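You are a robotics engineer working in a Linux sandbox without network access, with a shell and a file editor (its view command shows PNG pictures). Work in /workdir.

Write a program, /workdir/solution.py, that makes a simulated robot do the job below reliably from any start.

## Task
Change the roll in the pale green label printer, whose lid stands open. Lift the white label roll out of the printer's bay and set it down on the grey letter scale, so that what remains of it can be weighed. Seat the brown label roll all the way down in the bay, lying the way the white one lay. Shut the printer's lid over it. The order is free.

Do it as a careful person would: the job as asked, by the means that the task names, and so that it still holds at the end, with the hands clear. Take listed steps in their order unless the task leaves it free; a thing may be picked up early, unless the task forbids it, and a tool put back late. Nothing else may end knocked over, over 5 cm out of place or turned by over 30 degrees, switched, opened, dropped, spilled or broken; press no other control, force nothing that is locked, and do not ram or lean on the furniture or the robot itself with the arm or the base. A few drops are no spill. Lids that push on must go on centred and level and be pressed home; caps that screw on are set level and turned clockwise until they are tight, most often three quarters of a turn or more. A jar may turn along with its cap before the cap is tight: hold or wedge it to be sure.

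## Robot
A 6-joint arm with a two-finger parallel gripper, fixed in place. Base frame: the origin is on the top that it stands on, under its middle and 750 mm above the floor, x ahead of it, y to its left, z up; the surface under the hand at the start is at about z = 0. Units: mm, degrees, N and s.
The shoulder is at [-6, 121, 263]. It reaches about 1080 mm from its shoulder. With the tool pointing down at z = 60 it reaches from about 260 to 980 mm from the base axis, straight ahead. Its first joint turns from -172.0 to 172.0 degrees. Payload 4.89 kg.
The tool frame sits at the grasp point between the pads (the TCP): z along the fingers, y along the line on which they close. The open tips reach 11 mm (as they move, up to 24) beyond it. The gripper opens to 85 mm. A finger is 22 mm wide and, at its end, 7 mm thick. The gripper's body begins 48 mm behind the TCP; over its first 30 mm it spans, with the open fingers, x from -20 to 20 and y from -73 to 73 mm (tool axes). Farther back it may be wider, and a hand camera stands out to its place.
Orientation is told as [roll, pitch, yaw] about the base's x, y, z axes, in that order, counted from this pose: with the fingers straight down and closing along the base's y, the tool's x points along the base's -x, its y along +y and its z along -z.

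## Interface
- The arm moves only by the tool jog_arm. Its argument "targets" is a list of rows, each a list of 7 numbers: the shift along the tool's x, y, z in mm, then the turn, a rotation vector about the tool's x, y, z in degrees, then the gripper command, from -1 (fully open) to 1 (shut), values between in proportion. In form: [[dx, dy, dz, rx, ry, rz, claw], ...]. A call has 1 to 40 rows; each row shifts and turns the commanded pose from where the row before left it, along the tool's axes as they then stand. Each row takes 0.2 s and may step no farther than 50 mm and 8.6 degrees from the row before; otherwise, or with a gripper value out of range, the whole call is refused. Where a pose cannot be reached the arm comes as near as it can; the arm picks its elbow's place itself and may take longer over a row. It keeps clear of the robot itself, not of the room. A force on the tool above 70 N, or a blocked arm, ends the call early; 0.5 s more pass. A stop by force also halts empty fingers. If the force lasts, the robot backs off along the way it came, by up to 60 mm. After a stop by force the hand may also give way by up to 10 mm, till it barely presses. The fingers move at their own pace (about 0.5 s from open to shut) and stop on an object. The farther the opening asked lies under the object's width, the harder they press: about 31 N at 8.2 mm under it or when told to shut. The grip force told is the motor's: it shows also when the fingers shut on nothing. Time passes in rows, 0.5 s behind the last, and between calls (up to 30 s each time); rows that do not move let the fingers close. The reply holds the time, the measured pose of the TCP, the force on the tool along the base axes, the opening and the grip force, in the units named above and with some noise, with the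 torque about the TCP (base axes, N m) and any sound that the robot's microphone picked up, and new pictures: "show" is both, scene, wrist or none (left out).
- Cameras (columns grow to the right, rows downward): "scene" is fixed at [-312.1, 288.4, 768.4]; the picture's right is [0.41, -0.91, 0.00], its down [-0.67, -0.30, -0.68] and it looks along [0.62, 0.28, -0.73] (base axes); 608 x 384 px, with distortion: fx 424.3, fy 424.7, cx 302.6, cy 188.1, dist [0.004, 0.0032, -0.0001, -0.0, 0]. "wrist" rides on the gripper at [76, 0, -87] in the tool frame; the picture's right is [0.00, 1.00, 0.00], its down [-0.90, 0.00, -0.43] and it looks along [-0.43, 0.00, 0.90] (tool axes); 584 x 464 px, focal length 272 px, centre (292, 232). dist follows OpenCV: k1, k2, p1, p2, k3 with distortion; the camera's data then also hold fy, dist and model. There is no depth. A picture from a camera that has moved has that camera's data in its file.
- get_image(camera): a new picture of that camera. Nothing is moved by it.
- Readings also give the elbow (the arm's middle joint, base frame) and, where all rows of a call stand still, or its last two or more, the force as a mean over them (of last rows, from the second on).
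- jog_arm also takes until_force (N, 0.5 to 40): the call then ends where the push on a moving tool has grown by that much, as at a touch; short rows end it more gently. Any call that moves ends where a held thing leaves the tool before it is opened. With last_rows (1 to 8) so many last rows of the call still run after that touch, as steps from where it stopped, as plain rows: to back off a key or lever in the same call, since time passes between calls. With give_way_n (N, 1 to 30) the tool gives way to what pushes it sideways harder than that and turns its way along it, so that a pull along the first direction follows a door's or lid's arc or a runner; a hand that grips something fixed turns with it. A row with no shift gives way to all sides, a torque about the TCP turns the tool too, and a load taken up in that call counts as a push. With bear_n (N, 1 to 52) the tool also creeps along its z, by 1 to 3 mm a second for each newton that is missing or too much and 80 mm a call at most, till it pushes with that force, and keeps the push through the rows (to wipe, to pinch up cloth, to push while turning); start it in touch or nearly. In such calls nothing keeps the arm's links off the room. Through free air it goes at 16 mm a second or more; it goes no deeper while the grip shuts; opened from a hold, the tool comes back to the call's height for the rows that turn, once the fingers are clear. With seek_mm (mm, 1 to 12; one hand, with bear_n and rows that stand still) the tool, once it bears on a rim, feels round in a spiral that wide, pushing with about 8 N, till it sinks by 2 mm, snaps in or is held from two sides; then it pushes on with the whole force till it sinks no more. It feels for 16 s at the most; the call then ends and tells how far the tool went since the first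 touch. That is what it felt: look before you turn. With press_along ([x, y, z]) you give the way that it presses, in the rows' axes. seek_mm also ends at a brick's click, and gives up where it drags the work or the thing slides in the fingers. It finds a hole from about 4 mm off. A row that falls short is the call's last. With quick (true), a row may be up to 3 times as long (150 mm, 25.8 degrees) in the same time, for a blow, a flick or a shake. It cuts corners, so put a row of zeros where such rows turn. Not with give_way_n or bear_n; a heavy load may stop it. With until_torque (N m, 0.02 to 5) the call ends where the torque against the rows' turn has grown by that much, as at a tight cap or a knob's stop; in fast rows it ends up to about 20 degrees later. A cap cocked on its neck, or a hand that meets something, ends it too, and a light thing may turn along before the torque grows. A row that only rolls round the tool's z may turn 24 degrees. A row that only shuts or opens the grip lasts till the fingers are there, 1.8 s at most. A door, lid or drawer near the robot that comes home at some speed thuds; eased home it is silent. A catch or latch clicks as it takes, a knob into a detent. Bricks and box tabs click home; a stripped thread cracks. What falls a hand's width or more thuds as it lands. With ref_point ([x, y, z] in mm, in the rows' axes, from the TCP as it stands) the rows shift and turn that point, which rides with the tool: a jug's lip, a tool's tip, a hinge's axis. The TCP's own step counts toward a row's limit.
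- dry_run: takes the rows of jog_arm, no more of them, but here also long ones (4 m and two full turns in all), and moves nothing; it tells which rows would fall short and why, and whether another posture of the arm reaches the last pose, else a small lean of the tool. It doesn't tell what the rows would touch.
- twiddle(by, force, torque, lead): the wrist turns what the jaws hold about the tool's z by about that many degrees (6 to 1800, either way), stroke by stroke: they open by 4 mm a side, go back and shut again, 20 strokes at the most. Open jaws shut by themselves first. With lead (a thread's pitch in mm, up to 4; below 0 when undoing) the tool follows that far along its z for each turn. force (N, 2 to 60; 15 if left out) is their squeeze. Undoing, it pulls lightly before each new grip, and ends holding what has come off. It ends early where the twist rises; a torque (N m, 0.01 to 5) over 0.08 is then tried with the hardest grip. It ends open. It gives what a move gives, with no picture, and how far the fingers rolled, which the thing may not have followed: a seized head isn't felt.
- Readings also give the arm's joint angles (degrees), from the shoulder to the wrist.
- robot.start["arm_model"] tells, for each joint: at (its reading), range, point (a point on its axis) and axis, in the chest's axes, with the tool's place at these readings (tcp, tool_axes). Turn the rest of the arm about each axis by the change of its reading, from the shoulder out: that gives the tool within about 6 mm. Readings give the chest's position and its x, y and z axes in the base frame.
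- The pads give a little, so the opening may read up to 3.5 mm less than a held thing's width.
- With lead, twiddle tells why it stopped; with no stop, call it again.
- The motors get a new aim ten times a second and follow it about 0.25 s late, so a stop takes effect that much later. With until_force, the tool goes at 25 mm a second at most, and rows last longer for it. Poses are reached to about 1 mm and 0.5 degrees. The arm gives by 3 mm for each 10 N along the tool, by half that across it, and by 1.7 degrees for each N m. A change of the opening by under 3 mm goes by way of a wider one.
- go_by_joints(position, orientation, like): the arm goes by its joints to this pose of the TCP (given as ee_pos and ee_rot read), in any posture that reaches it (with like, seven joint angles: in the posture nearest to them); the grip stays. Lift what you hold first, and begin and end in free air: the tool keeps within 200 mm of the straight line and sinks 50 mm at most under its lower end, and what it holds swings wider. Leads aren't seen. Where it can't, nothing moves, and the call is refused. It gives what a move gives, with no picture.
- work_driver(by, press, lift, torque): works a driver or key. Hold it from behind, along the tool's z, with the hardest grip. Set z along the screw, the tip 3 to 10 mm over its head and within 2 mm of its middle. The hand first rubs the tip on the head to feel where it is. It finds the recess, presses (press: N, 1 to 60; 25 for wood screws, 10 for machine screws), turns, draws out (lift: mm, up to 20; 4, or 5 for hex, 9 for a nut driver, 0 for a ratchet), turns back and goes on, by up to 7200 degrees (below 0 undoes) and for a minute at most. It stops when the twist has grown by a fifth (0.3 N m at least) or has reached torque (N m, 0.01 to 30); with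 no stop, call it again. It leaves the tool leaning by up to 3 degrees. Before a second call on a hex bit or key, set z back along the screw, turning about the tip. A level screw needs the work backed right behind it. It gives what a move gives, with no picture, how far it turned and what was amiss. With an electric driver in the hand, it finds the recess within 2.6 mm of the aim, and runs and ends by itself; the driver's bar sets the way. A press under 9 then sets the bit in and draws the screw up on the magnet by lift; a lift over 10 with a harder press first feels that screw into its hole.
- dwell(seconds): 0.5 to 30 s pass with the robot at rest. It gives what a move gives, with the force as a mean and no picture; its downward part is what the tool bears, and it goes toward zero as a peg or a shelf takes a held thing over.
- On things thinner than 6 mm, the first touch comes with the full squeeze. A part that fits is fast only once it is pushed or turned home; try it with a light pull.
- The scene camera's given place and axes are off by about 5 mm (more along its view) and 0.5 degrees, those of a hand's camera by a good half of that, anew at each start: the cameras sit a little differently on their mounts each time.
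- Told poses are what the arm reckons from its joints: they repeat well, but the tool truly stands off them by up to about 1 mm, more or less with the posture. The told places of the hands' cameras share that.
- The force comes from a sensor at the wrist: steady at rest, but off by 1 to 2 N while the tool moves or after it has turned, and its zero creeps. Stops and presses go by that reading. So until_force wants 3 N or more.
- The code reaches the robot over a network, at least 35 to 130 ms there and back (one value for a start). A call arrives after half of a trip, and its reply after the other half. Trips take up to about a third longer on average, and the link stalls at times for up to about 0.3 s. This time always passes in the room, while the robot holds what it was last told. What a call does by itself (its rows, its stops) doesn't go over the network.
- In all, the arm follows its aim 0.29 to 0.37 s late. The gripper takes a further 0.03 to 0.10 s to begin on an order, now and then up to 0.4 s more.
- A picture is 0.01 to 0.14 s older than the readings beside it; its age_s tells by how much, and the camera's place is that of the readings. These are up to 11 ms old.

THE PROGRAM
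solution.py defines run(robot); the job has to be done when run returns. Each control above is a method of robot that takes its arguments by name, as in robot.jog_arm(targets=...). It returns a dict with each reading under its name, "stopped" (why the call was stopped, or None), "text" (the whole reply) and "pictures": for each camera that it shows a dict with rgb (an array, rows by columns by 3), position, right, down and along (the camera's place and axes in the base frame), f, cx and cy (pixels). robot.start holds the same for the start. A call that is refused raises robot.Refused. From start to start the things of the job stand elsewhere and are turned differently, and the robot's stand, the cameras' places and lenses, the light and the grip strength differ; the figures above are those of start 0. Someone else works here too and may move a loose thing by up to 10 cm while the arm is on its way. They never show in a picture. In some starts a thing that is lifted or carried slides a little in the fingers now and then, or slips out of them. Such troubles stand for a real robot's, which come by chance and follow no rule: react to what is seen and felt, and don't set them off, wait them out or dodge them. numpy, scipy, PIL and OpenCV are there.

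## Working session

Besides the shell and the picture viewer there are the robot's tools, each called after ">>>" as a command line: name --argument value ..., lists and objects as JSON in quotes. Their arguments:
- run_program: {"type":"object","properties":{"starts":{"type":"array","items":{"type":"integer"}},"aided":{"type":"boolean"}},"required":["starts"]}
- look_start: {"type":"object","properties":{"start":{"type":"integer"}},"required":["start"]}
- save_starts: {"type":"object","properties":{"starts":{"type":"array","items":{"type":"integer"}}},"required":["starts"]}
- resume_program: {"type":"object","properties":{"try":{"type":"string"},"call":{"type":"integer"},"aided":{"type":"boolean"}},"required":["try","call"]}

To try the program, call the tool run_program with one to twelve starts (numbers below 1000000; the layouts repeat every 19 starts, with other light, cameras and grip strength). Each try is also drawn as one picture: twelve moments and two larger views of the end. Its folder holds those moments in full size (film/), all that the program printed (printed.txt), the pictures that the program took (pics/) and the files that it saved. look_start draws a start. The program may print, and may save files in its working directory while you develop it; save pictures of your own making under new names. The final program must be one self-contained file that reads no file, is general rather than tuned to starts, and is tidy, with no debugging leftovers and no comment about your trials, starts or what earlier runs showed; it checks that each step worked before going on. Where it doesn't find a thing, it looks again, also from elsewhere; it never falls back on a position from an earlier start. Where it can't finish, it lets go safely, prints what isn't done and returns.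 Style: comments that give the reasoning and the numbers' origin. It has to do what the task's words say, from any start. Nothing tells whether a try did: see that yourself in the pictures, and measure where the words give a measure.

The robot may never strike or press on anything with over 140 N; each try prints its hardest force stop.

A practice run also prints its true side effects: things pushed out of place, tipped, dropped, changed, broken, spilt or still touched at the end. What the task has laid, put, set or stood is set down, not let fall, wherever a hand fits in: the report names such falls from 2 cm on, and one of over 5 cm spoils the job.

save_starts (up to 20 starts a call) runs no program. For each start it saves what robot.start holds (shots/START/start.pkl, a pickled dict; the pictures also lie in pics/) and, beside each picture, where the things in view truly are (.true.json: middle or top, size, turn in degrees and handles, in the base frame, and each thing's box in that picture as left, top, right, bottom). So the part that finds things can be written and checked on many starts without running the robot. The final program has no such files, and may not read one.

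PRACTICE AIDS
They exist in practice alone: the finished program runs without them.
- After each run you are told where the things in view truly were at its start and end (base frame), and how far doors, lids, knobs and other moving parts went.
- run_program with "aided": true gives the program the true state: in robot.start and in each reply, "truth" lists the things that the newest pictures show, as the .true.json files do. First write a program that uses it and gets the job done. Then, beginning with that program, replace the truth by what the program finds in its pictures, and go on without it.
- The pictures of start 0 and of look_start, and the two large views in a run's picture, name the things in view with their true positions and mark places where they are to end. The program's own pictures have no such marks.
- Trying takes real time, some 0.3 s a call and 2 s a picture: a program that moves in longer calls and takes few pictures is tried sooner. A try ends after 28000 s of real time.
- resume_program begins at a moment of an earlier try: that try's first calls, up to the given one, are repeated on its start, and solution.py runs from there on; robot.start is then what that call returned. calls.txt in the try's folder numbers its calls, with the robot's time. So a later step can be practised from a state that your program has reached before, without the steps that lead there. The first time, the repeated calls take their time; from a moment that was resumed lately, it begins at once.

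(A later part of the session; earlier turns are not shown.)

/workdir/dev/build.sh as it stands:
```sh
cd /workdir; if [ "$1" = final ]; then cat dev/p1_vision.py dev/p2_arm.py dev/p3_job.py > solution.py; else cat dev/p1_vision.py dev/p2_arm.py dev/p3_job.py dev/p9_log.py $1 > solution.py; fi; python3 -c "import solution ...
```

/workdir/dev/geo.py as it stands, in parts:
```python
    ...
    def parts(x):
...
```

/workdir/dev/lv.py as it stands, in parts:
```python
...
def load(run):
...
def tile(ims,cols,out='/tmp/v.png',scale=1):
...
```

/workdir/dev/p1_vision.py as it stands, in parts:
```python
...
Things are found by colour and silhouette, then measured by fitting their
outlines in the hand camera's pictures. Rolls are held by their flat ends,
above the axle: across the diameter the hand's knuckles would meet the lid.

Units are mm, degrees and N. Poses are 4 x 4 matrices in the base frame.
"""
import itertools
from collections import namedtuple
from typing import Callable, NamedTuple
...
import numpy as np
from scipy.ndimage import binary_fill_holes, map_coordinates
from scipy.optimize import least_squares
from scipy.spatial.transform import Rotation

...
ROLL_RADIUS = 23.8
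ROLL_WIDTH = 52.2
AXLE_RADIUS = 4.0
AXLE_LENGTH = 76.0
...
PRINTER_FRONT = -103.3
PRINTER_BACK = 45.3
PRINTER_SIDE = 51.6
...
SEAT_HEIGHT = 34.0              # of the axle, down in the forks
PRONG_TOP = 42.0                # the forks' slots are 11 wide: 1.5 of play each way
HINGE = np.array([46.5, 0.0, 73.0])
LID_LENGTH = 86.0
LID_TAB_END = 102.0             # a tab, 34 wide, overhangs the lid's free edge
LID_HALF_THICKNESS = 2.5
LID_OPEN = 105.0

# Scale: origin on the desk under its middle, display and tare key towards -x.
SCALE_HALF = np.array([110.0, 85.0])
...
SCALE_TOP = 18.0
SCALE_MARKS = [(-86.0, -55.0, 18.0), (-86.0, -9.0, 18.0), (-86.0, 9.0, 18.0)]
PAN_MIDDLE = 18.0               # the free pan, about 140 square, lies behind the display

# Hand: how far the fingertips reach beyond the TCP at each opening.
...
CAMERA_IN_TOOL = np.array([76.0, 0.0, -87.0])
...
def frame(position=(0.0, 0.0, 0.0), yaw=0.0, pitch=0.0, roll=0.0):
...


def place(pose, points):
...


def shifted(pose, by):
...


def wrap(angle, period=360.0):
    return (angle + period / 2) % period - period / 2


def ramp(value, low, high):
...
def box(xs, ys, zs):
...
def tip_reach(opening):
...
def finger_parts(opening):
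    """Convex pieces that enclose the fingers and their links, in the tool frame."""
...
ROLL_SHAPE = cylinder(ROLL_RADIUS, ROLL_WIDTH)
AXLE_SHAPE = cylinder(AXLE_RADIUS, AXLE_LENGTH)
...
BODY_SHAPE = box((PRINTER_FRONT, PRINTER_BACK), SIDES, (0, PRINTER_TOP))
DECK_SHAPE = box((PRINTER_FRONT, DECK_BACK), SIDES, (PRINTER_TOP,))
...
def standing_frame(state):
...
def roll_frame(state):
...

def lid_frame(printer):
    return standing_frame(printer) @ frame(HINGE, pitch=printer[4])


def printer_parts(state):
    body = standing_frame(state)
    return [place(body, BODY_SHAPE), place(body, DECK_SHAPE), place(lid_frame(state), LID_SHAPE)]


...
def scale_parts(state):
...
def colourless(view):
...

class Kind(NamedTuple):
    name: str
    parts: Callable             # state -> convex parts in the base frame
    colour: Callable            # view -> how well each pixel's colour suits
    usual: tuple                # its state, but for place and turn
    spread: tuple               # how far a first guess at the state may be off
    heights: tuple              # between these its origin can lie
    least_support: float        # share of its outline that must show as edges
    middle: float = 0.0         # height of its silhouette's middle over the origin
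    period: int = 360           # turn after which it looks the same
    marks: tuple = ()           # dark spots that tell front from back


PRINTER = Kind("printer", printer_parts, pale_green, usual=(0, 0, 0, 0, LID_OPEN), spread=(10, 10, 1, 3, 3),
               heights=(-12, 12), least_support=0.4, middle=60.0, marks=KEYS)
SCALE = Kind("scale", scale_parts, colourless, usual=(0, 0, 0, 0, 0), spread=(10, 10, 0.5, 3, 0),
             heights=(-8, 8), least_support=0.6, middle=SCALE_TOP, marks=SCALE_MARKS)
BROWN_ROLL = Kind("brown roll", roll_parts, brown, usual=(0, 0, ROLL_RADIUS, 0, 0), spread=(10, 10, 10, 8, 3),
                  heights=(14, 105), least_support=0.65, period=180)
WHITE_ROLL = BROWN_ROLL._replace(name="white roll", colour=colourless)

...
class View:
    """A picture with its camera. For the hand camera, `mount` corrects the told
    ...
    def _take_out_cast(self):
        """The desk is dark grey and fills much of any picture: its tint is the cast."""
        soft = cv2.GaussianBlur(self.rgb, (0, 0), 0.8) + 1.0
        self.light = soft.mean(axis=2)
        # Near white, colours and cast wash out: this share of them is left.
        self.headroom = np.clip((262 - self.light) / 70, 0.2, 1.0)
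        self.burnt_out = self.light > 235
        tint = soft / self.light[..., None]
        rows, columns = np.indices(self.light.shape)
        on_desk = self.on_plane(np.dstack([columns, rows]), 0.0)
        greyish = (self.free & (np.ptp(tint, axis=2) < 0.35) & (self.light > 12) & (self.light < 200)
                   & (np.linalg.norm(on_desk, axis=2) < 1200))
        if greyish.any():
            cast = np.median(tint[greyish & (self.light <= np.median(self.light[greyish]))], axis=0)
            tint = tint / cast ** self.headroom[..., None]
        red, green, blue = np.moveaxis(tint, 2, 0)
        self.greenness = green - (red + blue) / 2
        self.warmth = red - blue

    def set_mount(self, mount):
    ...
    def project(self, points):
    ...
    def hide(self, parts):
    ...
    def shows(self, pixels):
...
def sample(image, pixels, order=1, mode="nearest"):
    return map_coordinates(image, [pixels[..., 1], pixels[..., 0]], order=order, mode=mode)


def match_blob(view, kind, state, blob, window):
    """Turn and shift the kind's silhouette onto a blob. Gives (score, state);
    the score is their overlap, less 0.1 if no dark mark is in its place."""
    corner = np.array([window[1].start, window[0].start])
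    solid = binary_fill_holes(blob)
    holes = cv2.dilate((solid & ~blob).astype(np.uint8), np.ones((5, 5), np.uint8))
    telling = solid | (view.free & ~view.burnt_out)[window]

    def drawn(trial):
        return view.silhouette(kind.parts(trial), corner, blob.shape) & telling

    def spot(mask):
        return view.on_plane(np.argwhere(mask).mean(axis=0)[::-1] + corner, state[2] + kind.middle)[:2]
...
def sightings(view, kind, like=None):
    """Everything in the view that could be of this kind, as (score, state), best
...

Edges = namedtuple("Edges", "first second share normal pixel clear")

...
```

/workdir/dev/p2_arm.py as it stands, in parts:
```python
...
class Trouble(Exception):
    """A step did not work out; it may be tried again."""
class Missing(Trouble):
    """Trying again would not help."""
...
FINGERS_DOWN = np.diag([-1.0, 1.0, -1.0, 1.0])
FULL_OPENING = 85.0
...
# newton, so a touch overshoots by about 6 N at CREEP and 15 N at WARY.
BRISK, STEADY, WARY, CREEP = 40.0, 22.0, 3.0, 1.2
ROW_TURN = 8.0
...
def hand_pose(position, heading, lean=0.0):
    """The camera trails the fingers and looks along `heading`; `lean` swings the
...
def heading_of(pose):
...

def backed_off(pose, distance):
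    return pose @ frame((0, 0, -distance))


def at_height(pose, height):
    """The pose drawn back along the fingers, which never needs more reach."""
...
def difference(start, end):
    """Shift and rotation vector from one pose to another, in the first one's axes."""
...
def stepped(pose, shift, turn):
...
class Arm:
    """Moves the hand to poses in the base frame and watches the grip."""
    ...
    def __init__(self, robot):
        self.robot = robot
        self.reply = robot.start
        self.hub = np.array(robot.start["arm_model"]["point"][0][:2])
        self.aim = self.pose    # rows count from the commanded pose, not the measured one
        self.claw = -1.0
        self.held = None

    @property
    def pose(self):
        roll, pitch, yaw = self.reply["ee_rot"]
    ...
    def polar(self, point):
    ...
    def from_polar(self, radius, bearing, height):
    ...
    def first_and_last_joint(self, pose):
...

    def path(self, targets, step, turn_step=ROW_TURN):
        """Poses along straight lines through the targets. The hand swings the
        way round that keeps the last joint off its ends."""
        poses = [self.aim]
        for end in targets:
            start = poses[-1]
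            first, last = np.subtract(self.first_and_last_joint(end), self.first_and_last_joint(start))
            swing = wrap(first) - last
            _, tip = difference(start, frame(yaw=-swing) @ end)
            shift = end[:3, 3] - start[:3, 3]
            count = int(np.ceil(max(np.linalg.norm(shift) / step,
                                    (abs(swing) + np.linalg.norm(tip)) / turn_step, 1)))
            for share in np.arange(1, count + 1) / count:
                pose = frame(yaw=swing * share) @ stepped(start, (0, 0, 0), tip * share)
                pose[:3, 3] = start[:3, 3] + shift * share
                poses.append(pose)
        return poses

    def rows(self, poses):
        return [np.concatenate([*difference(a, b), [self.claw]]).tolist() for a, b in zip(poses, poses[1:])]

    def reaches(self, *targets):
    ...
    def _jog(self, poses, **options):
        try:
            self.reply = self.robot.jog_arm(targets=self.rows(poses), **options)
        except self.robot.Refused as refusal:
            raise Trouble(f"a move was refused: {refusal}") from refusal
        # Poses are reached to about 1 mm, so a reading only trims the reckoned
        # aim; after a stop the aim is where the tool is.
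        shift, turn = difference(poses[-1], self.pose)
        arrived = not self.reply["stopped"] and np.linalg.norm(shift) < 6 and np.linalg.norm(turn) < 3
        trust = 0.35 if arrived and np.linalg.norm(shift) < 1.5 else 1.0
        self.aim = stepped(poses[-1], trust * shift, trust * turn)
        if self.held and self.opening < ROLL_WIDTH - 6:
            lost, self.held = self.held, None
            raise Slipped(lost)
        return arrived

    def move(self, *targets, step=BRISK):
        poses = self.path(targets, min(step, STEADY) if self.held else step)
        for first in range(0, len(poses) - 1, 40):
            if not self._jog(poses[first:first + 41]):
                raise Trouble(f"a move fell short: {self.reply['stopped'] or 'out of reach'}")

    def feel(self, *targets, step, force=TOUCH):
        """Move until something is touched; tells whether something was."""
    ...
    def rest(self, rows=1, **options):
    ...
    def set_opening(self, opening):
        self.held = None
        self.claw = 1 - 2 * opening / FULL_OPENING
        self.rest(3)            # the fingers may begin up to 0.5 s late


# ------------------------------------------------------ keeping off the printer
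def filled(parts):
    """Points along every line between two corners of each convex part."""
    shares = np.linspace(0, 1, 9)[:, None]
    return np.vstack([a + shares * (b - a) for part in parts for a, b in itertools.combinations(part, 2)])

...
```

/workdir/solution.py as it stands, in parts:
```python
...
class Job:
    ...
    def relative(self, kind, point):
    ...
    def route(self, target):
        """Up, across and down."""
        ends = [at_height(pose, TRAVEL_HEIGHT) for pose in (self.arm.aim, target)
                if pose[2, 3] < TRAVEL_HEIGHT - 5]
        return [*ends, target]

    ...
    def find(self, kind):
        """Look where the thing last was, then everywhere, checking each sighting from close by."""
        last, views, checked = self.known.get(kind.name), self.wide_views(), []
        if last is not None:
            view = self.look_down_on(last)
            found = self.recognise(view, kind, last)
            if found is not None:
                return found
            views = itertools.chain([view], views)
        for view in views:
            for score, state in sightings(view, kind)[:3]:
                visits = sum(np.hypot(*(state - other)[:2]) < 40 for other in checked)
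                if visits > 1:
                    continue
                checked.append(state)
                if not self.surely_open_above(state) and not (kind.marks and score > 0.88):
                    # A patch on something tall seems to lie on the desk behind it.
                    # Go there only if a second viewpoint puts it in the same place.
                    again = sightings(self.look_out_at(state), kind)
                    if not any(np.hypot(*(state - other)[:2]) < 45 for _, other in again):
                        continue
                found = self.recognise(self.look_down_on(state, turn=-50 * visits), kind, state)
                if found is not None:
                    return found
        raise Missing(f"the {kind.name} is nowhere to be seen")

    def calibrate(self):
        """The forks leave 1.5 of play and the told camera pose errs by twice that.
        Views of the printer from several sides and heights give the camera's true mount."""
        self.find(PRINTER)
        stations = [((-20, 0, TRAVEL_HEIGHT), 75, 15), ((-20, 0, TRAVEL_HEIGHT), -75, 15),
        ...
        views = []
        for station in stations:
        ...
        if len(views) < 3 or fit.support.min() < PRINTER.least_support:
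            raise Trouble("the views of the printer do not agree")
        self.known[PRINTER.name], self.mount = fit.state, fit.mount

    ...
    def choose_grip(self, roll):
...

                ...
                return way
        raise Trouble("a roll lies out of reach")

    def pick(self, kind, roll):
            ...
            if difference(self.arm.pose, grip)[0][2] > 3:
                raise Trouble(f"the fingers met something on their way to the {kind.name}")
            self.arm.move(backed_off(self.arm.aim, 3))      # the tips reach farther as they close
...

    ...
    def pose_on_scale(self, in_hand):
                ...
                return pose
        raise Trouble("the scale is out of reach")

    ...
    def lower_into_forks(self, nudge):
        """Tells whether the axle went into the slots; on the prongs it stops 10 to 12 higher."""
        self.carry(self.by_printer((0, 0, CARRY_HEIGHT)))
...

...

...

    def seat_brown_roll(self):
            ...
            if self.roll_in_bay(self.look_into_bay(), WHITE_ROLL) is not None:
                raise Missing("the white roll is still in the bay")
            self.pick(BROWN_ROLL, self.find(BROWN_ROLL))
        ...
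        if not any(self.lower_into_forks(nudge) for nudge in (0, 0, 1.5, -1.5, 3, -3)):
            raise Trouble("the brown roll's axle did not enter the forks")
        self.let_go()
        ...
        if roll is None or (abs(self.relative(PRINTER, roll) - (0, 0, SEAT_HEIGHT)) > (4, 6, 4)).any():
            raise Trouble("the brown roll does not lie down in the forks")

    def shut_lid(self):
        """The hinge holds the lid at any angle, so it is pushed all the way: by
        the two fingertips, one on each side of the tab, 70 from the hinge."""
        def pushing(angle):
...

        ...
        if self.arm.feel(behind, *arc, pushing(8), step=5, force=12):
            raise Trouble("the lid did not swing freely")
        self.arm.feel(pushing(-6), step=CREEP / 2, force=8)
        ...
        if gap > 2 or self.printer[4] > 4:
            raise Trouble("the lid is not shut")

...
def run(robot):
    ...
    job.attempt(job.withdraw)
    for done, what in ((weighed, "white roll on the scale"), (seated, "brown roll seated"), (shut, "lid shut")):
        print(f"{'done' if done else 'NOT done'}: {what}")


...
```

View /tmp/v.png

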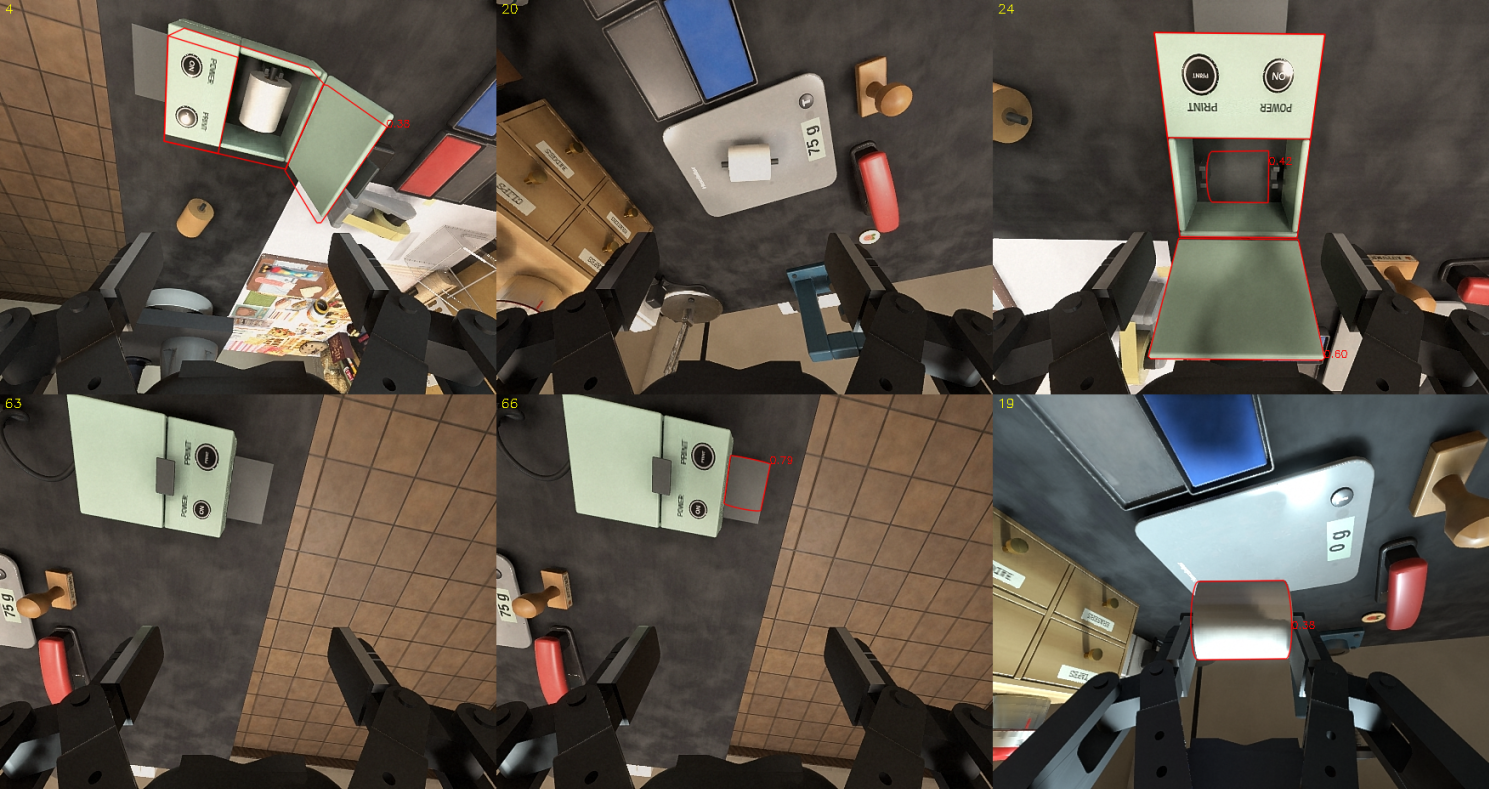

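```bash
cd /workdir && mkdir -p dev/old && cp dev/p?_*.py dev/old/ && python3 - <<'EOF'
import re
p='dev/p1_vision.py'; s=open(p).read()
def rep(a,b,n=1):
    global s
    assert s.count(a)>=1,a
    s=s.replace(a,b)
rep('''above the axle: across the diameter the hand's knuckles would meet the lid.
''','''above the axle: across the diameter the hand's knuckles would meet the lid.
They are carried low and over bare desk, where a fall does no harm; a roll that
slips is looked for and picked up again, however it has come to lie.
''')
rep('''from scipy.ndimage import binary_fill_holes, map_coordinates
from scipy.optimize import least_squares
''','''from scipy import ndimage, sparse
from scipy.optimize import least_squares
from scipy.sparse.csgraph import dijkstra
''')
rep('binary_fill_holes(','ndimage.binary_fill_holes(')
rep('return map_coordinates(','return ndimage.map_coordinates(')
rep('''SCALE_MARKS = [(-86.0, -55.0, 18.0), (-86.0, -9.0, 18.0), (-86.0, 9.0, 18.0)]
PAN_MIDDLE = 18.0               # the free pan, about 140 square, lies behind the display
''','''TARE_KEY = (-86.0, -55.0, 18.0)
DIGITS = [(-86.0, -9.0, 18.0), (-86.0, 9.0, 18.0)]
PAN_MIDDLE = np.array([18.0, 0.0, SCALE_TOP])   # the free pan lies behind the display
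PAN_HALF = 70.0
''')
rep('marks=SCALE_MARKS','marks=[TARE_KEY, *DIGITS]')
rep('''def wrap(angle''','''def unit(vectors):
    return vectors / np.linalg.norm(vectors, axis=-1, keepdims=True)


def wrap(angle''')
rep('[place(body, BODY_SHAPE), place(body, DECK_SHAPE),','[place(body, DECK_SHAPE), place(body, BODY_SHAPE),')
rep('''def lid_frame(printer):''','''def relative(state, points):
    """Points of the base frame in a standing thing's own."""
    return place(np.linalg.inv(standing_frame(state)), points)


def lid_frame(printer):''')
rep('''

class Kind(NamedTuple):''','''

def white(view):
    """Grey things are up to twice as bright as the desk, white ones about three times."""
    return colourless(view) * ramp(view.light / view.desk_light, 1.7, 2.3)


class Kind(NamedTuple):''')
rep('''    least_support: float        # share of its outline that must show as edges
''','''    least_support: float        # share of its first part's outline that must show as edges
''')
rep('''    marks: tuple = ()           # dark spots that tell front from back
''','''    marks: tuple = ()           # dark spots that tell front from back
    dark_edges: float = 0.0     # weight of edges where it is darker than its ground
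''')
rep('heights=(-12, 12), least_support=0.4','heights=(-12, 12), least_support=0.65')
rep('''spread=(10, 10, 10, 8, 3),
                  heights=(14, 105), least_support=0.65''','''spread=(10, 10, 10, 8, 8),
                  heights=(14, 112), least_support=0.7''')
rep('name="white roll", colour=colourless)','name="white roll", colour=white, dark_edges=0.7)')
rep('''        if greyish.any():
            cast = np.median(tint[greyish & (self.light <= np.median(self.light[greyish]))], axis=0)
''','''        self.desk_light = np.median(self.light[greyish if greyish.any() else self.free])
        if greyish.any():
            cast = np.median(tint[greyish & (self.light <= self.desk_light)], axis=0)
''')
rep('''    distance = cv2.distanceTransform(np.pad(~ndimage.binary_fill_holes(blob), 8, constant_values=1)
                                     .astype(np.uint8), cv2.DIST_L2, 3)
''','''    distance = ndimage.distance_transform_edt(~np.pad(ndimage.binary_fill_holes(blob), 8))
''')
i=s.index('Edges = namedtuple')
s=s[:i]+'''def edge_maps(view):
    """For eight directions, how clear an edge runs that way within two pixels."""
    down, right = np.gradient(view.light)
    strength, direction = ramp(np.hypot(down, right), 2, 8) * view.free, np.arctan2(right, -down)
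    return np.array([ndimage.maximum_filter(strength * np.cos(direction - way) ** 4, 5)
                     for way in np.arange(8) * np.pi / 8])


def outline_scores(view, maps, middles, axle):
    """How well edges trace the outline of a roll at each of the middles."""
    sight = middles - view.pose[:3, 3]
    side = unit(np.cross(sight, axle))
    away, corners = np.cross(axle, side), []
    for end in (1, -1):
        # Round the half of this end's rim that bulges out, then along one flank.
        face = end * axle * ROLL_WIDTH / 2
        bulge = -np.sign((sight + face) @ face)[:, None] * away
        corners += [face + ROLL_RADIUS * (end * np.cos(a) * side + np.sin(a) * bulge)
                    for a in np.radians([0, 45, 75, 105, 135])]
        corners += [face * share - end * ROLL_RADIUS * side for share in (1, 0.6, 0.2, -0.2, -0.6)]
    corners = view.project(middles + np.array(corners))
    sides = np.roll(corners, -1, axis=0) - corners
    ways = np.round(np.arctan2(sides[..., 1], sides[..., 0]) * 8 / np.pi) % 8
    columns, rows = np.moveaxis(corners + sides / 2, 2, 0)
    return ndimage.map_coordinates(maps, [ways, rows, columns], order=0).mean(axis=0)


def has_colour(views, kind, middles):
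    return np.all([sample(cv2.blur(kind.colour(view), (15, 15)), view.project(middles)) > 0.5
                   for view in views], axis=0)


def roll_guesses(views, kind, near, within):
    """The likeliest states of a roll near a point, best first. This goes by edges,
    as the white roll makes no blob on the pale pan. A roll lies flat, leans on an
    edge, or stands on its rim and the axle's end, which makes a slope of 59."""
    steps = np.arange(-within, within, 4.0)
    # Its middle's height on the desk, in the bay, on the pan, askew, and on the printer.
    middles = box(near[0] + steps, near[1] + steps, (24, 33, 42, 52, 64, 94))
    middles = middles[has_colour(views, kind, middles)]
    if not len(middles):
        return []
    maps, guesses = [edge_maps(view) for view in views], []
    for yaw, slope in itertools.product(range(0, 180, 15), (0, 25, -25, 59, -59)):
        axle = frame(yaw=yaw, roll=slope)[:3, 1]
        scores = np.mean([outline_scores(view, edges, middles, axle) for view, edges in zip(views, maps)], axis=0)
        guesses.append((scores.max(), np.array([*middles[scores.argmax()], yaw, slope])))
    return [state for _, state in sorted(guesses, key=lambda entry: -entry[0])[:10]]


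Edges = namedtuple("Edges", "first second share normal pixel clear")


def find_edges(view, kind, part, reach):
    """Walk round a convex part's outline and seek, up to `reach` pixels to
    either side, the step where the part's colour ends. Hidden stretches are left out."""
    corners = view.project(part)
    hull = cv2.convexHull(corners.astype(np.float32), returnPoints=False)[:, 0]
    sides = corners[np.roll(hull, -1)] - corners[hull]
    lengths = np.linalg.norm(sides, axis=1) + 1e-9
    starts = np.r_[0, np.cumsum(lengths)]
    along = np.linspace(0, starts[-1], int(np.clip(starts[-1] / 3, 30, 300)), endpoint=False)
    side = np.searchsorted(starts, along, "right") - 1
    share = ((along - starts[side]) / lengths[side])[:, None]
    points = corners[hull[side]] + share * sides[side]
    normals = sides[side, ::-1] * (1, -1) / lengths[side, None]

    offsets = np.arange(-reach, reach + 0.01, 0.25)

    def across(image, outwards):
        return sample(image, points[:, None] + normals[:, None] * (offsets + outwards)[:, None])

    step = np.linalg.norm([across(view.rgb[..., c], -0.75) - across(view.rgb[..., c], 0.75)
                           for c in range(3)], axis=0)
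    paint = np.where(view.burnt_out, view.light, view.paint(kind))
    inside, outside = across(paint, -2.0), across(paint, 2.0)
    ends_here = np.maximum(ramp((inside - outside) / (inside + 10), 0.03, 0.15), kind.dark_edges)
    # The square root keeps a bright edge far off from outbidding a dim one close by.
    merit = np.sqrt(step) * ends_here * (1 - 0.3 * (offsets / (reach + 3)) ** 2)
    peak = merit.argmax(axis=1)
    clear = (merit.max(axis=1) > 4.0) & (peak > 0) & (peak < len(offsets) - 1)
    pixels = points + normals * offsets[peak, None]
    seen = view.shows(points + 3 * normals) & view.shows(points - 3 * normals)
    return Edges(*(values[seen] for values in
                   (hull[side], np.roll(hull, -1)[side], share, normals, pixels, clear)))


def edge_errors(view, parts, edges):
    """For each part, how many pixels its outline lies off the edges found for it."""
    errors = []
    for part, found in zip(parts, edges):
        corners = view.project(part)
        points = corners[found.first] * (1 - found.share) + corners[found.second] * found.share
        errors.append(((points - found.pixel) * found.normal).sum(axis=1)[found.clear])
    return errors


def misfit(views, parts, edges, tolerance):
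    """Residuals under Cauchy's loss, since some edges belong to other things."""
    off = np.concatenate([errors for view, found in zip(views, edges)
                          for errors in edge_errors(view, parts, found)]) / tolerance
    return np.sign(off) * np.sqrt(np.log1p(off ** 2))


def solve(residuals, guess, spread):
    """Least squares; `spread` says how far each number of the guess may be off."""
    change = least_squares(lambda change: np.r_[residuals(guess + change * spread), change],
                           np.zeros(len(guess)), max_nfev=20).x
    return guess + change * spread


Fit = namedtuple("Fit", "state support")


def fit_outline(views, kind, guess, spread):
    """Fit the state to the outlines in all views. Support is the share of the
    first part's visible outline that then lies on an edge."""
    state = np.array(guess, float)
    for reach in (8, 5, 3, 2):
        edges = [[find_edges(view, kind, part, reach) for part in kind.parts(state)] for view in views]
        state = solve(lambda trial: misfit(views, kind.parts(trial), edges, reach / 4), state, np.array(spread))
    on_edge = sum((abs(edge_errors(view, kind.parts(state), found)[0]) < 1.2).sum()
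                  for view, found in zip(views, edges))
    return Fit(state, on_edge / sum(max(len(found[0].clear), 30) for found in edges))


def fit_mount(views, printers):
    """The printer's state and the hand camera's mount that make views from
    several sides agree; `printers` are the states that each view gives alone."""
    edges = [[find_edges(view, PRINTER, part, 3) for part in printer_parts(state)]
             for view, state in zip(views, printers)]

    def residuals(values, tolerance):
        for view in views:
            view.set_mount(values[5:])
        return misfit(views, printer_parts(values[:5]), edges, tolerance)

    # The printer stands on the desk; the camera sits about 3 mm and 0.3 degrees off.
    values = np.r_[printers[-1] * (1, 1, 0, 1, 1), np.zeros(6)]
    spread = np.array([10, 10, 0.1, 3, 3, 3, 3, 4, 0.3, 0.3, 0.3])
    for tolerance in (4, 0.5):
        values = solve(lambda trial: residuals(trial, tolerance), values, spread)
    agreement = np.mean(abs(residuals(values, 1.0)) < 1)
    return Fit(values[:5], agreement), values[5:]
'''
open(p,'w').write(s)

p='dev/p2_arm.py'; s=open(p).read()
rep('''BRISK, STEADY, WARY, CREEP = 40.0, 22.0, 3.0, 1.2''','''BRISK, STEADY, WARY, CREEP = 40.0, 14.0, 3.0, 1.2''')
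a=s.index('    def path(self'); b=s.index('    def rows(self')
s=s[:a]+'''    def turning(self, start, end):
        """The swing about the vertical and the tip that lead from one pose to
        another. The swing goes the way round that keeps the last joint off its ends."""
        first, last = np.subtract(self.first_and_last_joint(end), self.first_and_last_joint(start))
        swing = wrap(first) - last
        return swing, difference(start, frame(yaw=-swing) @ end)[1]

    def line(self, start, end, step, turn_step=ROW_TURN, via=()):
        """Evenly spaced poses from start to end, both included."""
        swing, tip = self.turning(start, end)
        corners = np.array([start[:3, 3], *via, end[:3, 3]])
        gone = np.r_[0, np.cumsum(np.linalg.norm(np.diff(corners, axis=0), axis=1))]
        count = np.ceil(max(gone[-1] / step, (abs(swing) + np.linalg.norm(tip)) / turn_step, 1))
        poses = []
        for share in np.arange(count + 1) / count:
            pose = frame(yaw=swing * share) @ stepped(start, (0, 0, 0), tip * share)
            pose[:3, 3] = [np.interp(share * gone[-1], gone, values) for values in corners.T]
            poses.append(pose)
        return poses

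    def path(self, targets, step, turn_step=ROW_TURN):
        poses = [self.aim]
        for end in targets:
            poses += self.line(poses[-1], end, step, turn_step)[1:]
        return poses

'''+s[b:]
rep('''        self.held = None

    @property
    def pose''','''        self.held = None        # the kind of roll between the fingers
        self.held_width = 0.0

    @property
    def pose''')
rep('''        if self.held and self.opening < ROLL_WIDTH - 6:''','''        # A held thing may read 3.5 under its width.
        if self.held and (self.opening < self.held_width - 6 or "left the tool" in (self.reply["stopped"] or "")):''')
rep('''    def move(self, *targets, step=BRISK):
        poses = self.path(targets, min(step, STEADY) if self.held else step)
        for first in range(0, len(poses) - 1, 40):
            if not self._jog(poses[first:first + 41]):
                raise''','''    def move(self, *targets, step=BRISK):
        poses = self.path(targets, step)
        for first in range(0, len(poses) - 1, 40):
            if not self._jog(poses[first:first + 41]):
                raise''')
rep('''        self.rest(3)            # the fingers may begin up to 0.5 s late
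''','''        self.rest(3)            # the fingers may begin up to 0.5 s late

    def take_hold(self, kind, width):
        self.set_opening(width - 12)            # 8.2 under gives the full squeeze
        if abs(self.opening - width) > 4:
            raise Trouble(f"the fingers did not close squarely on the {kind.name}")
        self.held, self.held_width = kind, width
''')
i=s.index('# ------------------------------------------------------ keeping off')
s=s[:i]+'''# ----------------------------------------------------------- keeping off things
def filled(parts):
    """Points along every line between two corners of each convex part."""
    shares = np.linspace(0, 1, 9)[:, None]
    return np.vstack([a + shares * (b - a) for part in parts for a, b in itertools.combinations(part, 2)])


# Halfway between the roll's width (52) and the opening at which the fingers'
# backs brush the bay's walls (65).
WORK_OPENING = 58.5

HAND_BODY = np.array([(42 * np.cos(a), 42 * np.sin(a), z)
                      for a in np.radians(np.arange(0, 360, 45)) for z in (-70, -170)])
HAND_CAMERA = CAMERA_IN_TOOL + box((-28, 28), (-24, 24), (-35, 15))
HAND_POINTS = filled([*finger_parts(WORK_OPENING), HAND_BODY, HAND_CAMERA])
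ROLL_POINTS = np.vstack([ROLL_SHAPE * (1, share, 1) for share in (0, 0.5, 1)] + [AXLE_SHAPE])
# Deck with keys, two side walls and the back wall, round a bay of 78 by 90.
PRINTER_BLOCKS = [((-104, -52, 0), (-39, 52, 72)), ((-39, 45, 0), (46, 52, 70)),
                  ((-39, -52, 0), (46, -45, 70)), ((39, -52, 0), (46, 52, 70))]
LID_BLOCKS = [((-LID_LENGTH, -52, -3), (0, 52, 3)), ((-LID_TAB_END, -18, 0), (-78, 18, 10))]
MARGIN = 12.0
TALL = 85.0                     # taken as the height of small desk things that are not flat


class Chart:
    """A map of the desk round the job, from overhead views: where it is bare, and
    where things stand up. These give themselves away by hiding, in one view, a
    patch of desk that another view shows."""

    CELL = 3.0

    def __init__(self, views, printer, scale, roll):
        self.printer = printer
        places = np.array([printer[:2], scale[:2], roll[:2]])
        self.origin, end = places.min(axis=0) - 200, places.max(axis=0) + 200
        xs, ys = (np.arange(low, high, self.CELL) for low, high in zip(self.origin, end))
        # Halfway up the flat things, their rims shift least between views.
        self.points = np.dstack(np.broadcast_arrays(xs, ys[:, None], SCALE_TOP / 2))

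        bare, covered = np.zeros(self.points.shape[:2], bool), []
        for view in views:
            view.hide([*printer_parts(printer), *scale_parts(scale), place(roll_frame(roll), 1.15 * ROLL_SHAPE)])
            pixels = view.project(self.points)
            plain, light = sample(colourless(view), pixels), sample(view.light, pixels) / view.desk_light
            bare |= view.shows(pixels) & (plain > 0.5) & (light < 1.5)
            covered.append(view.shows(pixels) & (light > np.where(plain > 0, 2.5, 1.0)))
        # Flat things hide strips under 12 wide.
        hidden = np.any([ndimage.binary_opening(cover & bare, np.ones((5, 5))) for cover in covered], axis=0)
        self.to_tall = self.distance_to(np.any(covered, axis=0) & ~bare & (self.distance_to(hidden) < 45))

        # Crossing a cell costs more the less bare desk a roll would find there,
        # and steeply more where it would fall on something tall or on the tare key.
        on_scale, by_printer = relative(scale, self.points), relative(printer, self.points)
        bare |= (abs(on_scale - PAN_MIDDLE)[..., :2] < PAN_HALF).all(axis=2)
        to_printer = self.distance_to((abs(by_printer[..., 1]) < PRINTER_SIDE)
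                                      & (by_printer[..., 0] > PRINTER_FRONT) & (by_printer[..., 0] < LID_BACK))
        to_key = np.linalg.norm((on_scale - TARE_KEY)[..., :2], axis=2)
        self.cost = (1 + 3 * ndimage.uniform_filter(1.0 - bare, round(AXLE_LENGTH / self.CELL))
                     + 20 * ramp(np.minimum(self.to_tall, to_printer), 80, 30) ** 2 + 20 * ramp(to_key, 60, 25) ** 2)

    def distance_to(self, mask):
        return ndimage.distance_transform_edt(~mask) * self.CELL if mask.any() else np.full(mask.shape, 1e3)

    def distance_from(self, point):
        return np.linalg.norm(self.points[..., :2] - point[:2], axis=2)

    def roomy_spot(self, near):
        return self.points.reshape(-1, 3)[np.argmin(100 * self.cost + self.distance_from(near))]

    def way(self, start, goal):
        """The cheapest way between two points, smoothed."""
        cells, width = np.arange(self.cost.size).reshape(self.cost.shape)[1:-1, 1:-1].ravel(), self.cost.shape[1]
        here, there = np.tile(cells, 4), np.concatenate([cells + step for step in (1, width, width - 1, width + 1)])
        toll = np.repeat(np.sqrt([1, 1, 2, 2]), len(cells)) * (self.cost.flat[here] + self.cost.flat[there])
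        _, onward = dijkstra(sparse.csr_matrix((toll, (here, there)), (self.cost.size,) * 2), directed=False,
                             indices=np.argmin(self.distance_from(goal)), return_predecessors=True)
        way = [np.argmin(self.distance_from(start))]
        while onward[way[-1]] >= 0:
            way.append(onward[way[-1]])
        return ndimage.gaussian_filter1d(self.points.reshape(-1, 3)[way], 3, axis=0, mode="nearest")

    def crowding(self, points, poses):
        """How far the points, carried through the poses, come inside a margin
        round each obstacle, squared and summed. Zero means well clear."""
        swept = np.vstack([place(pose, points) for pose in poses])
        beside = sample(self.to_tall, (swept[:, :2] - self.origin) / self.CELL)
        gaps = [np.maximum(beside, swept[:, 2] - TALL).min()]
        for holder, blocks in ((standing_frame, PRINTER_BLOCKS), (lid_frame, LID_BLOCKS)):
            local = place(np.linalg.inv(holder(self.printer)), swept)
            gaps += [np.maximum(low - local, local - high).max(axis=1).min() for low, high in blocks]
        return sum(max(MARGIN - gap, 0.0) ** 2 for gap in gaps)
'''
open(p,'w').write(s)
p='dev/p1_vision.py'; s=open(p).read()
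rep('''LID_OPEN = 105.0
''','''LID_OPEN = 105.0
LID_BACK = 72.0                 # the open lid leans out to here
''')
open(p,'w').write(s)
EOF
cat > dev/p3_job.py <<'EOF'


# --------------------------------------------------------------------- the job
TRAVEL_HEIGHT = 230.0           # of the empty hand: well over the open lid (175)
LOOKOUT_RADIUS, LOOKOUT_HEIGHT = 500.0, 340.0   # drawn in and high, clear of tall things
MOVED_BY = 130.0                # someone may shift a thing by 100, and a first sighting errs by 30

# From the roll's middle back to the TCP. By the ends, the tips stop 1.5 over the
# prongs of the forks and cover 14 of the roll; across, they pass its middle by 8.
END_GRIP = PRONG_TOP - SEAT_HEIGHT + 1.5 + tip_reach(ROLL_WIDTH)
CROSS_GRIP = tip_reach(2 * ROLL_RADIUS) - 8
# A carried roll clears the scale even if it has slid to the very tips.
LOW_CARRY = SCALE_TOP + 14 + ROLL_RADIUS
# Rolls pass in and out over the strip of deck between bay and keys: a roll
# that fell on a thin side wall would tip endways into the bay.
STRIP = -52.0
BESIDE_PRINTER = 115.0

TRIES = 8                       # for each step; a slip is bad luck and counts a quarter

Grip = namedtuple("Grip", "across flip lean")


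class Job:
    def __init__(self, robot):
        self.robot = robot
        self.arm = Arm(robot)
        self.mount = None       # the hand camera's correction, once it is measured
        self.known = {}         # the latest state of each thing, by name
        self.overhead = []      # the views from above since the last survey began
        self.chart = None
        self.in_hand = None     # the held roll's pose in the tool frame
        self.bad_grips = []

    @property
    def printer(self):
        return self.known[PRINTER.name]

    @property
    def scale(self):
        return self.known[SCALE.name]

    @property
    def held_at(self):
        return (self.arm.aim @ self.in_hand)[:3, 3]

    def in_bay(self, point):
        return bool((abs(relative(self.printer, point[:3])[:2]) < (39, 45)).all())

    def over_printer(self, point):
        x, y, _ = relative(self.printer, point[:3])
        return PRINTER_FRONT < x < PRINTER_BACK and abs(y) < PRINTER_SIDE

    def by_printer(self, position, turn=0.0, lean=0.0):
        return standing_frame(self.printer) @ hand_pose(position, turn, lean)

    # ---- getting about with an empty hand
    def route(self, target):
        """Up, across and down."""
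        ends = [at_height(pose, TRAVEL_HEIGHT) for pose in (self.arm.aim, target)
                if pose[2, 3] < TRAVEL_HEIGHT - 5]
        return [*ends, target]

    def travel(self, target):
        self.arm.move(*self.route(target))

    def gaze(self, point, height, farthest, steepest):
        """A pose with the camera nearly over the point, or leant towards it if it is
        too far. The point then shows in the picture's upper half, clear of the fingers."""
        radius, bearing = self.arm.polar(point)
        stand = np.clip(radius - 45, 250, farthest - CAMERA_IN_TOOL[0])
        lean = np.clip(np.degrees(np.arctan2(radius - stand, height + 50)) - 10, 0, steepest)
        return hand_pose(self.arm.from_polar(stand + CAMERA_IN_TOOL[0], bearing, height), bearing, lean)

    # ---- looking
    def look(self):
        self.arm.rest(show="wrist")     # at rest, so the picture's age does no harm
        fingers = [place(self.arm.pose, part) for part in finger_parts(self.arm.opening)]
        return View(self.arm.reply["pictures"]["wrist"], self.mount, fingers)

    def look_down_on(self, point, aside=0.0):
        # The arm reaches 880 at this height with the fingers down.
        self.travel(self.gaze(point, TRAVEL_HEIGHT, 855, 35) @ frame((0, aside, 0)))
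        if self.arm.opening < FULL_OPENING - 3:
            self.arm.set_opening(FULL_OPENING)
        self.overhead.append(self.look())
        return self.overhead[-1]

    def look_out_at(self, point):
        self.travel(self.gaze(point, LOOKOUT_HEIGHT, LOOKOUT_RADIUS, 25))
        return self.look()

    def scene(self):
        return View(self.robot.get_image(camera="scene")["pictures"]["scene"])

    def measure(self, views, kind, *guesses):
        """The thing's exact state if it lies close to one of the guesses, else None."""
        fits = [fit_outline(views, kind, guess, kind.spread) for guess in guesses]
        for state, support in sorted(fits, key=lambda fit: -fit.support):
            if (support >= kind.least_support and kind.heights[0] < state[2] < kind.heights[1]
                    and (kind.marks or has_colour(views, kind, state[None, :3]).all())):
                self.known[kind.name] = state
                return state
        return None

    def confirm(self, views, kind):
        state = self.measure(views, kind, self.known[kind.name])
        if state is None:
            raise Trouble(f"the {kind.name} does not show where it was")
        return state

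    def recognise(self, view, kind, near):
        like = self.known.get(kind.name)
        guesses = [state for _, state in sightings(view, kind, like) if np.hypot(*(state - near)[:2]) < MOVED_BY]
        return self.measure([view], kind, near, *guesses[:3])

    def inspect(self, kind, near):
        """Look for the thing near a state. A roll takes two views, as one leaves
        its height and slope in doubt."""
        if kind.marks:
            return self.recognise(self.look_down_on(near), kind, near)
        views = [self.look_down_on(near, aside) for aside in (-45, 45)]
        return self.measure(views, kind, near, *roll_guesses(views, kind, near, MOVED_BY))

    def surely_open_above(self, point):
        near = [(self.arm.hub, LOOKOUT_RADIUS), (self.known.get(PRINTER.name), 400),
                (self.known.get(SCALE.name), 170)]
        return any(middle is not None and np.hypot(*(point[:2] - middle[:2])) < radius
                   for middle, radius in near)

    def wide_views(self):
        """The latest view from above and the fixed camera's, then the hand's from a fan
        of lookouts; after each, the fixed camera's again, as the arm may have been in its way."""
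        yield from self.overhead[-1:]
        yield self.scene()
        _, middle = self.arm.polar(self.known.get(PRINTER.name, self.arm.hub + (1, 0)))
        for swing in (0, 40, -40, 80, -80):
            yield self.look_out_at(self.arm.from_polar(520, np.clip(middle + swing, -125, 125), 0))
            yield self.scene()

    def find(self, kind):
        """Look where the thing last was, then everywhere, checking each sighting from close by."""
        if kind.name in self.known and self.inspect(kind, self.known[kind.name]) is not None:
            return self.known[kind.name]
        checked = []
        for view in self.wide_views():
            for score, state in sightings(view, kind)[:3]:
                if sum(np.hypot(*(state - other)[:2]) < 40 for other in checked) > 1:
                    continue
                checked.append(state)
                if not self.surely_open_above(state) and not (kind.marks and score > 0.88):
                    # A patch on something tall seems to lie on the desk behind it.
                    # Go there only if a second viewpoint puts it in the same place.
                    again = sightings(self.look_out_at(state), kind)
                    if not any(np.hypot(*(state - other)[:2]) < 45 for _, other in again):
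                        continue
                if self.inspect(kind, state) is not None:
                    return self.known[kind.name]
        raise Missing(f"the {kind.name} is nowhere to be seen")

    def survey(self, kind, holder):
        """Find a roll and the thing that is to take it, and chart the desk between them."""
        self.overhead = []
        goal, roll = self.find(holder), self.find(kind)
        close_views = self.overhead[-2:]
        self.look_down_on((goal + roll) / 2)
        self.chart = Chart([copy.deepcopy(view) for view in self.overhead], self.printer, self.scale, roll)
        return close_views

    def look_at_held_roll(self):
        """Measure the held roll, which may have slid between the pads, and the printer."""
        view, tool, kind = self.look(), self.arm.pose, self.arm.held
        fits = [fit_outline([view], kind, [*place(tool, (x, 0, END_GRIP + z)), heading_of(tool), 0], (6, 6, 6, 1, 1))
                for x, z in ((0, 0), (0, 8), (-8, 0), (8, 0))]
        state, support = max(fits, key=lambda fit: fit.support)
        if support < 0.5:
            raise Trouble(f"the {kind.name} does not show between the fingers")
        self.in_hand = frame(place(np.linalg.inv(tool), state[:3]) * (1, 0, 1)) @ FINGERS_DOWN
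        view.hide([place(roll_frame(state), 1.1 * ROLL_SHAPE)])
        self.confirm([view], PRINTER)

    # ---- handling rolls
    def grip_pose(self, roll, grip):
        if grip.across:
            return backed_off(hand_pose(roll[:3], roll[3] + 90 + grip.flip, grip.lean), CROSS_GRIP)
        state = roll.copy()
        if abs(state[4]) < 4:                   # a slope this small is the fit's noise
            state[4] = 0.0
        if self.in_bay(roll):                   # share the room between roll and walls
            off_middle = np.clip(relative(self.printer, roll[:3])[1], -4, 4)
            state[:3] -= standing_frame(self.printer)[:3, 1] * off_middle / 2
        return roll_frame(state) @ backed_off(hand_pose((0, 0, 0), grip.flip, grip.lean), END_GRIP)

    def choose_grip(self, roll):
        """The hand may face either way and lean. Take the most upright grip that is
        within reach and keeps off things; across only if the ends cannot be had."""
        def cost(grip):
            pose = self.grip_pose(roll, grip)
            levelled = frame(yaw=roll[3]) @ np.linalg.inv(roll_frame(roll)) @ pose
            crowding = self.chart.crowding(HAND_POINTS, [backed_off(pose, back) for back in range(0, 160, 15)])
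            failures = sum(np.linalg.norm(difference(pose, bad)) < 12 for bad in self.bad_grips)
            swing, _ = self.arm.turning(pose, self.by_printer((0, 0, 0)))
            # A gap of 2 to an obstacle weighs as much as changing grips.
            return (crowding + 100 * grip.across + 60 * failures + abs(swing) / 10
                    + (tilt_of(pose) ** 2 + tilt_of(levelled) ** 2) / 40)

        # The lower end of a steep roll is too near the ground.
        manners = (True,) if abs(roll[4]) > 35 else (False, True)
        for grip in sorted(map(Grip._make, itertools.product(manners, (0, 180), range(-40, 41, 10))), key=cost):
            if self.arm.reaches(*self.route(self.grip_pose(roll, grip))):
                return grip
        raise Trouble("a roll lies out of reach")

    def pick(self, kind, grip, close_views):
        # From 70 back the tips are still over the roll and the bay's rim.
        self.travel(backed_off(self.grip_pose(self.known[kind.name], grip), 70))
        self.arm.set_opening(WORK_OPENING)
        view, before = self.look(), self.known[kind.name]
        if np.linalg.norm((self.confirm([view], kind) - before)[:3]) > 8:
            raise Trouble(f"the {kind.name} has moved")
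        self.known[kind.name] = before
        roll = self.confirm([*close_views, view], kind)
        pose = self.grip_pose(roll, grip)
        self.bad_grips.append(pose)             # till it has proved good
        self.arm.move(backed_off(pose, 50), step=STEADY)
        if self.arm.feel(pose, step=WARY):
            if difference(self.arm.pose, pose)[0][2] > 4:
                raise Trouble(f"the fingers met something on their way to the {kind.name}")
            self.arm.move(backed_off(self.arm.aim, 2))      # the tips reach farther as they close
        self.arm.take_hold(kind, 2 * ROLL_RADIUS if grip.across else ROLL_WIDTH)
        self.bad_grips.pop()
        self.in_hand = np.linalg.inv(self.arm.aim) @ roll_frame(roll)
        self.arm.move(shifted(self.arm.aim, (0, 0, 14)), step=2 * WARY)     # gently out of the forks

    def fetch(self, kind, holder):
        """End up holding the roll by its ends. One that lies awkwardly is first
        taken across and laid flat in the open."""
        for _ in range(3):
            close_views = self.survey(kind, holder)
            grip = self.choose_grip(self.known[kind.name])
            self.pick(kind, grip, close_views)
            if not grip.across:
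                return
            self.put_aside()
        raise Trouble(f"the {kind.name} cannot be had by its ends")

    def holding(self, attitude, middle):
        """The hand turned like `attitude`, with the held roll's middle at a point."""
        return shifted(attitude, middle - (attitude @ self.in_hand)[:3, 3])

    def carry(self, attitude, *way):
        """Take the held roll through the points while the hand turns to the
        attitude, as low as roll and hand can pass."""
        start, *via, end = [np.array([*point[:2], LOW_CARRY]) for point in (self.held_at, *way)]
        ends = [shifted(pose, point - pose[:3, 3]) for pose, point in ((self.arm.aim, start), (attitude, end))]
        poses = [self.holding(pose, pose[:3, 3]) for pose in self.arm.line(*ends, 9.0, 6.0, via)]
        points = np.vstack([HAND_POINTS, place(self.in_hand, ROLL_POINTS)])
        needs = [next(lift for lift in itertools.count(0, 5)
                      if not self.chart.crowding(points, [shifted(pose, (0, 0, lift))])) for pose in poses]
        needs[0] = max(needs[0], self.held_at[2] - LOW_CARRY)
        # It rises and sinks by no more than it goes on.
        lifts = [max(need - 9.0 * abs(there - here) for there, need in enumerate(needs))
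                 for here in range(len(poses))]
        self.arm.move(*[shifted(pose, (0, 0, lift)) for pose, lift in zip(poses, lifts)], step=STEADY)

    def carry_to(self, attitude, goal):
        if self.over_printer(self.held_at):
            x, y, _ = relative(self.printer, self.held_at)
            x = STRIP if self.in_bay(self.held_at) else x
            side = np.copysign(BESIDE_PRINTER, relative(self.printer, goal)[1])
            self.carry(self.arm.aim, *place(standing_frame(self.printer), [(x, y, 0), (x, side, 0)]))
        self.carry(attitude, *self.chart.way(self.held_at, goal), goal)

    def let_go(self):
        self.arm.set_opening(WORK_OPENING)
        self.arm.move(backed_off(self.arm.aim, 25), step=2 * WARY)

    def set_down(self, ground):
        """Lower the held roll till it is felt to rest, and only then let go."""
        def at(gap):
            return self.holding(self.arm.aim, np.array([*self.held_at[:2], ground + ROLL_RADIUS + gap]))

        if not (self.arm.feel(at(8), step=WARY) or self.arm.feel(at(-10), step=CREEP)):
            raise Trouble(f"the {self.arm.held.name} met nothing to rest on")
        self.known[self.arm.held.name] = np.array([*self.held_at, heading_of(self.arm.aim @ self.in_hand), 0])
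        self.let_go()

    def put_aside(self):
        """Lay the held roll flat on the nearest roomy spot."""
        spot, yaw = self.chart.roomy_spot(self.held_at), heading_of(self.arm.aim @ self.in_hand)
        poses = [frame((*spot[:2], ROLL_RADIUS), yaw + turn) @ np.linalg.inv(self.in_hand)
                 for turn in (0, 45, -45, 90, -90, 135, -135)]
        for pose in sorted(poses, key=lambda pose: self.chart.crowding(HAND_POINTS, [pose])):
            if self.arm.reaches(shifted(pose, (0, 0, 80)), pose):
                self.carry_to(pose, spot)
                self.set_down(0.0)
                return
        raise Trouble("there is no room within reach to lay the roll down")

    # ---- the steps
    def take_bearings(self):
        """The forks leave 1.5 of play and the told camera pose errs by twice that.
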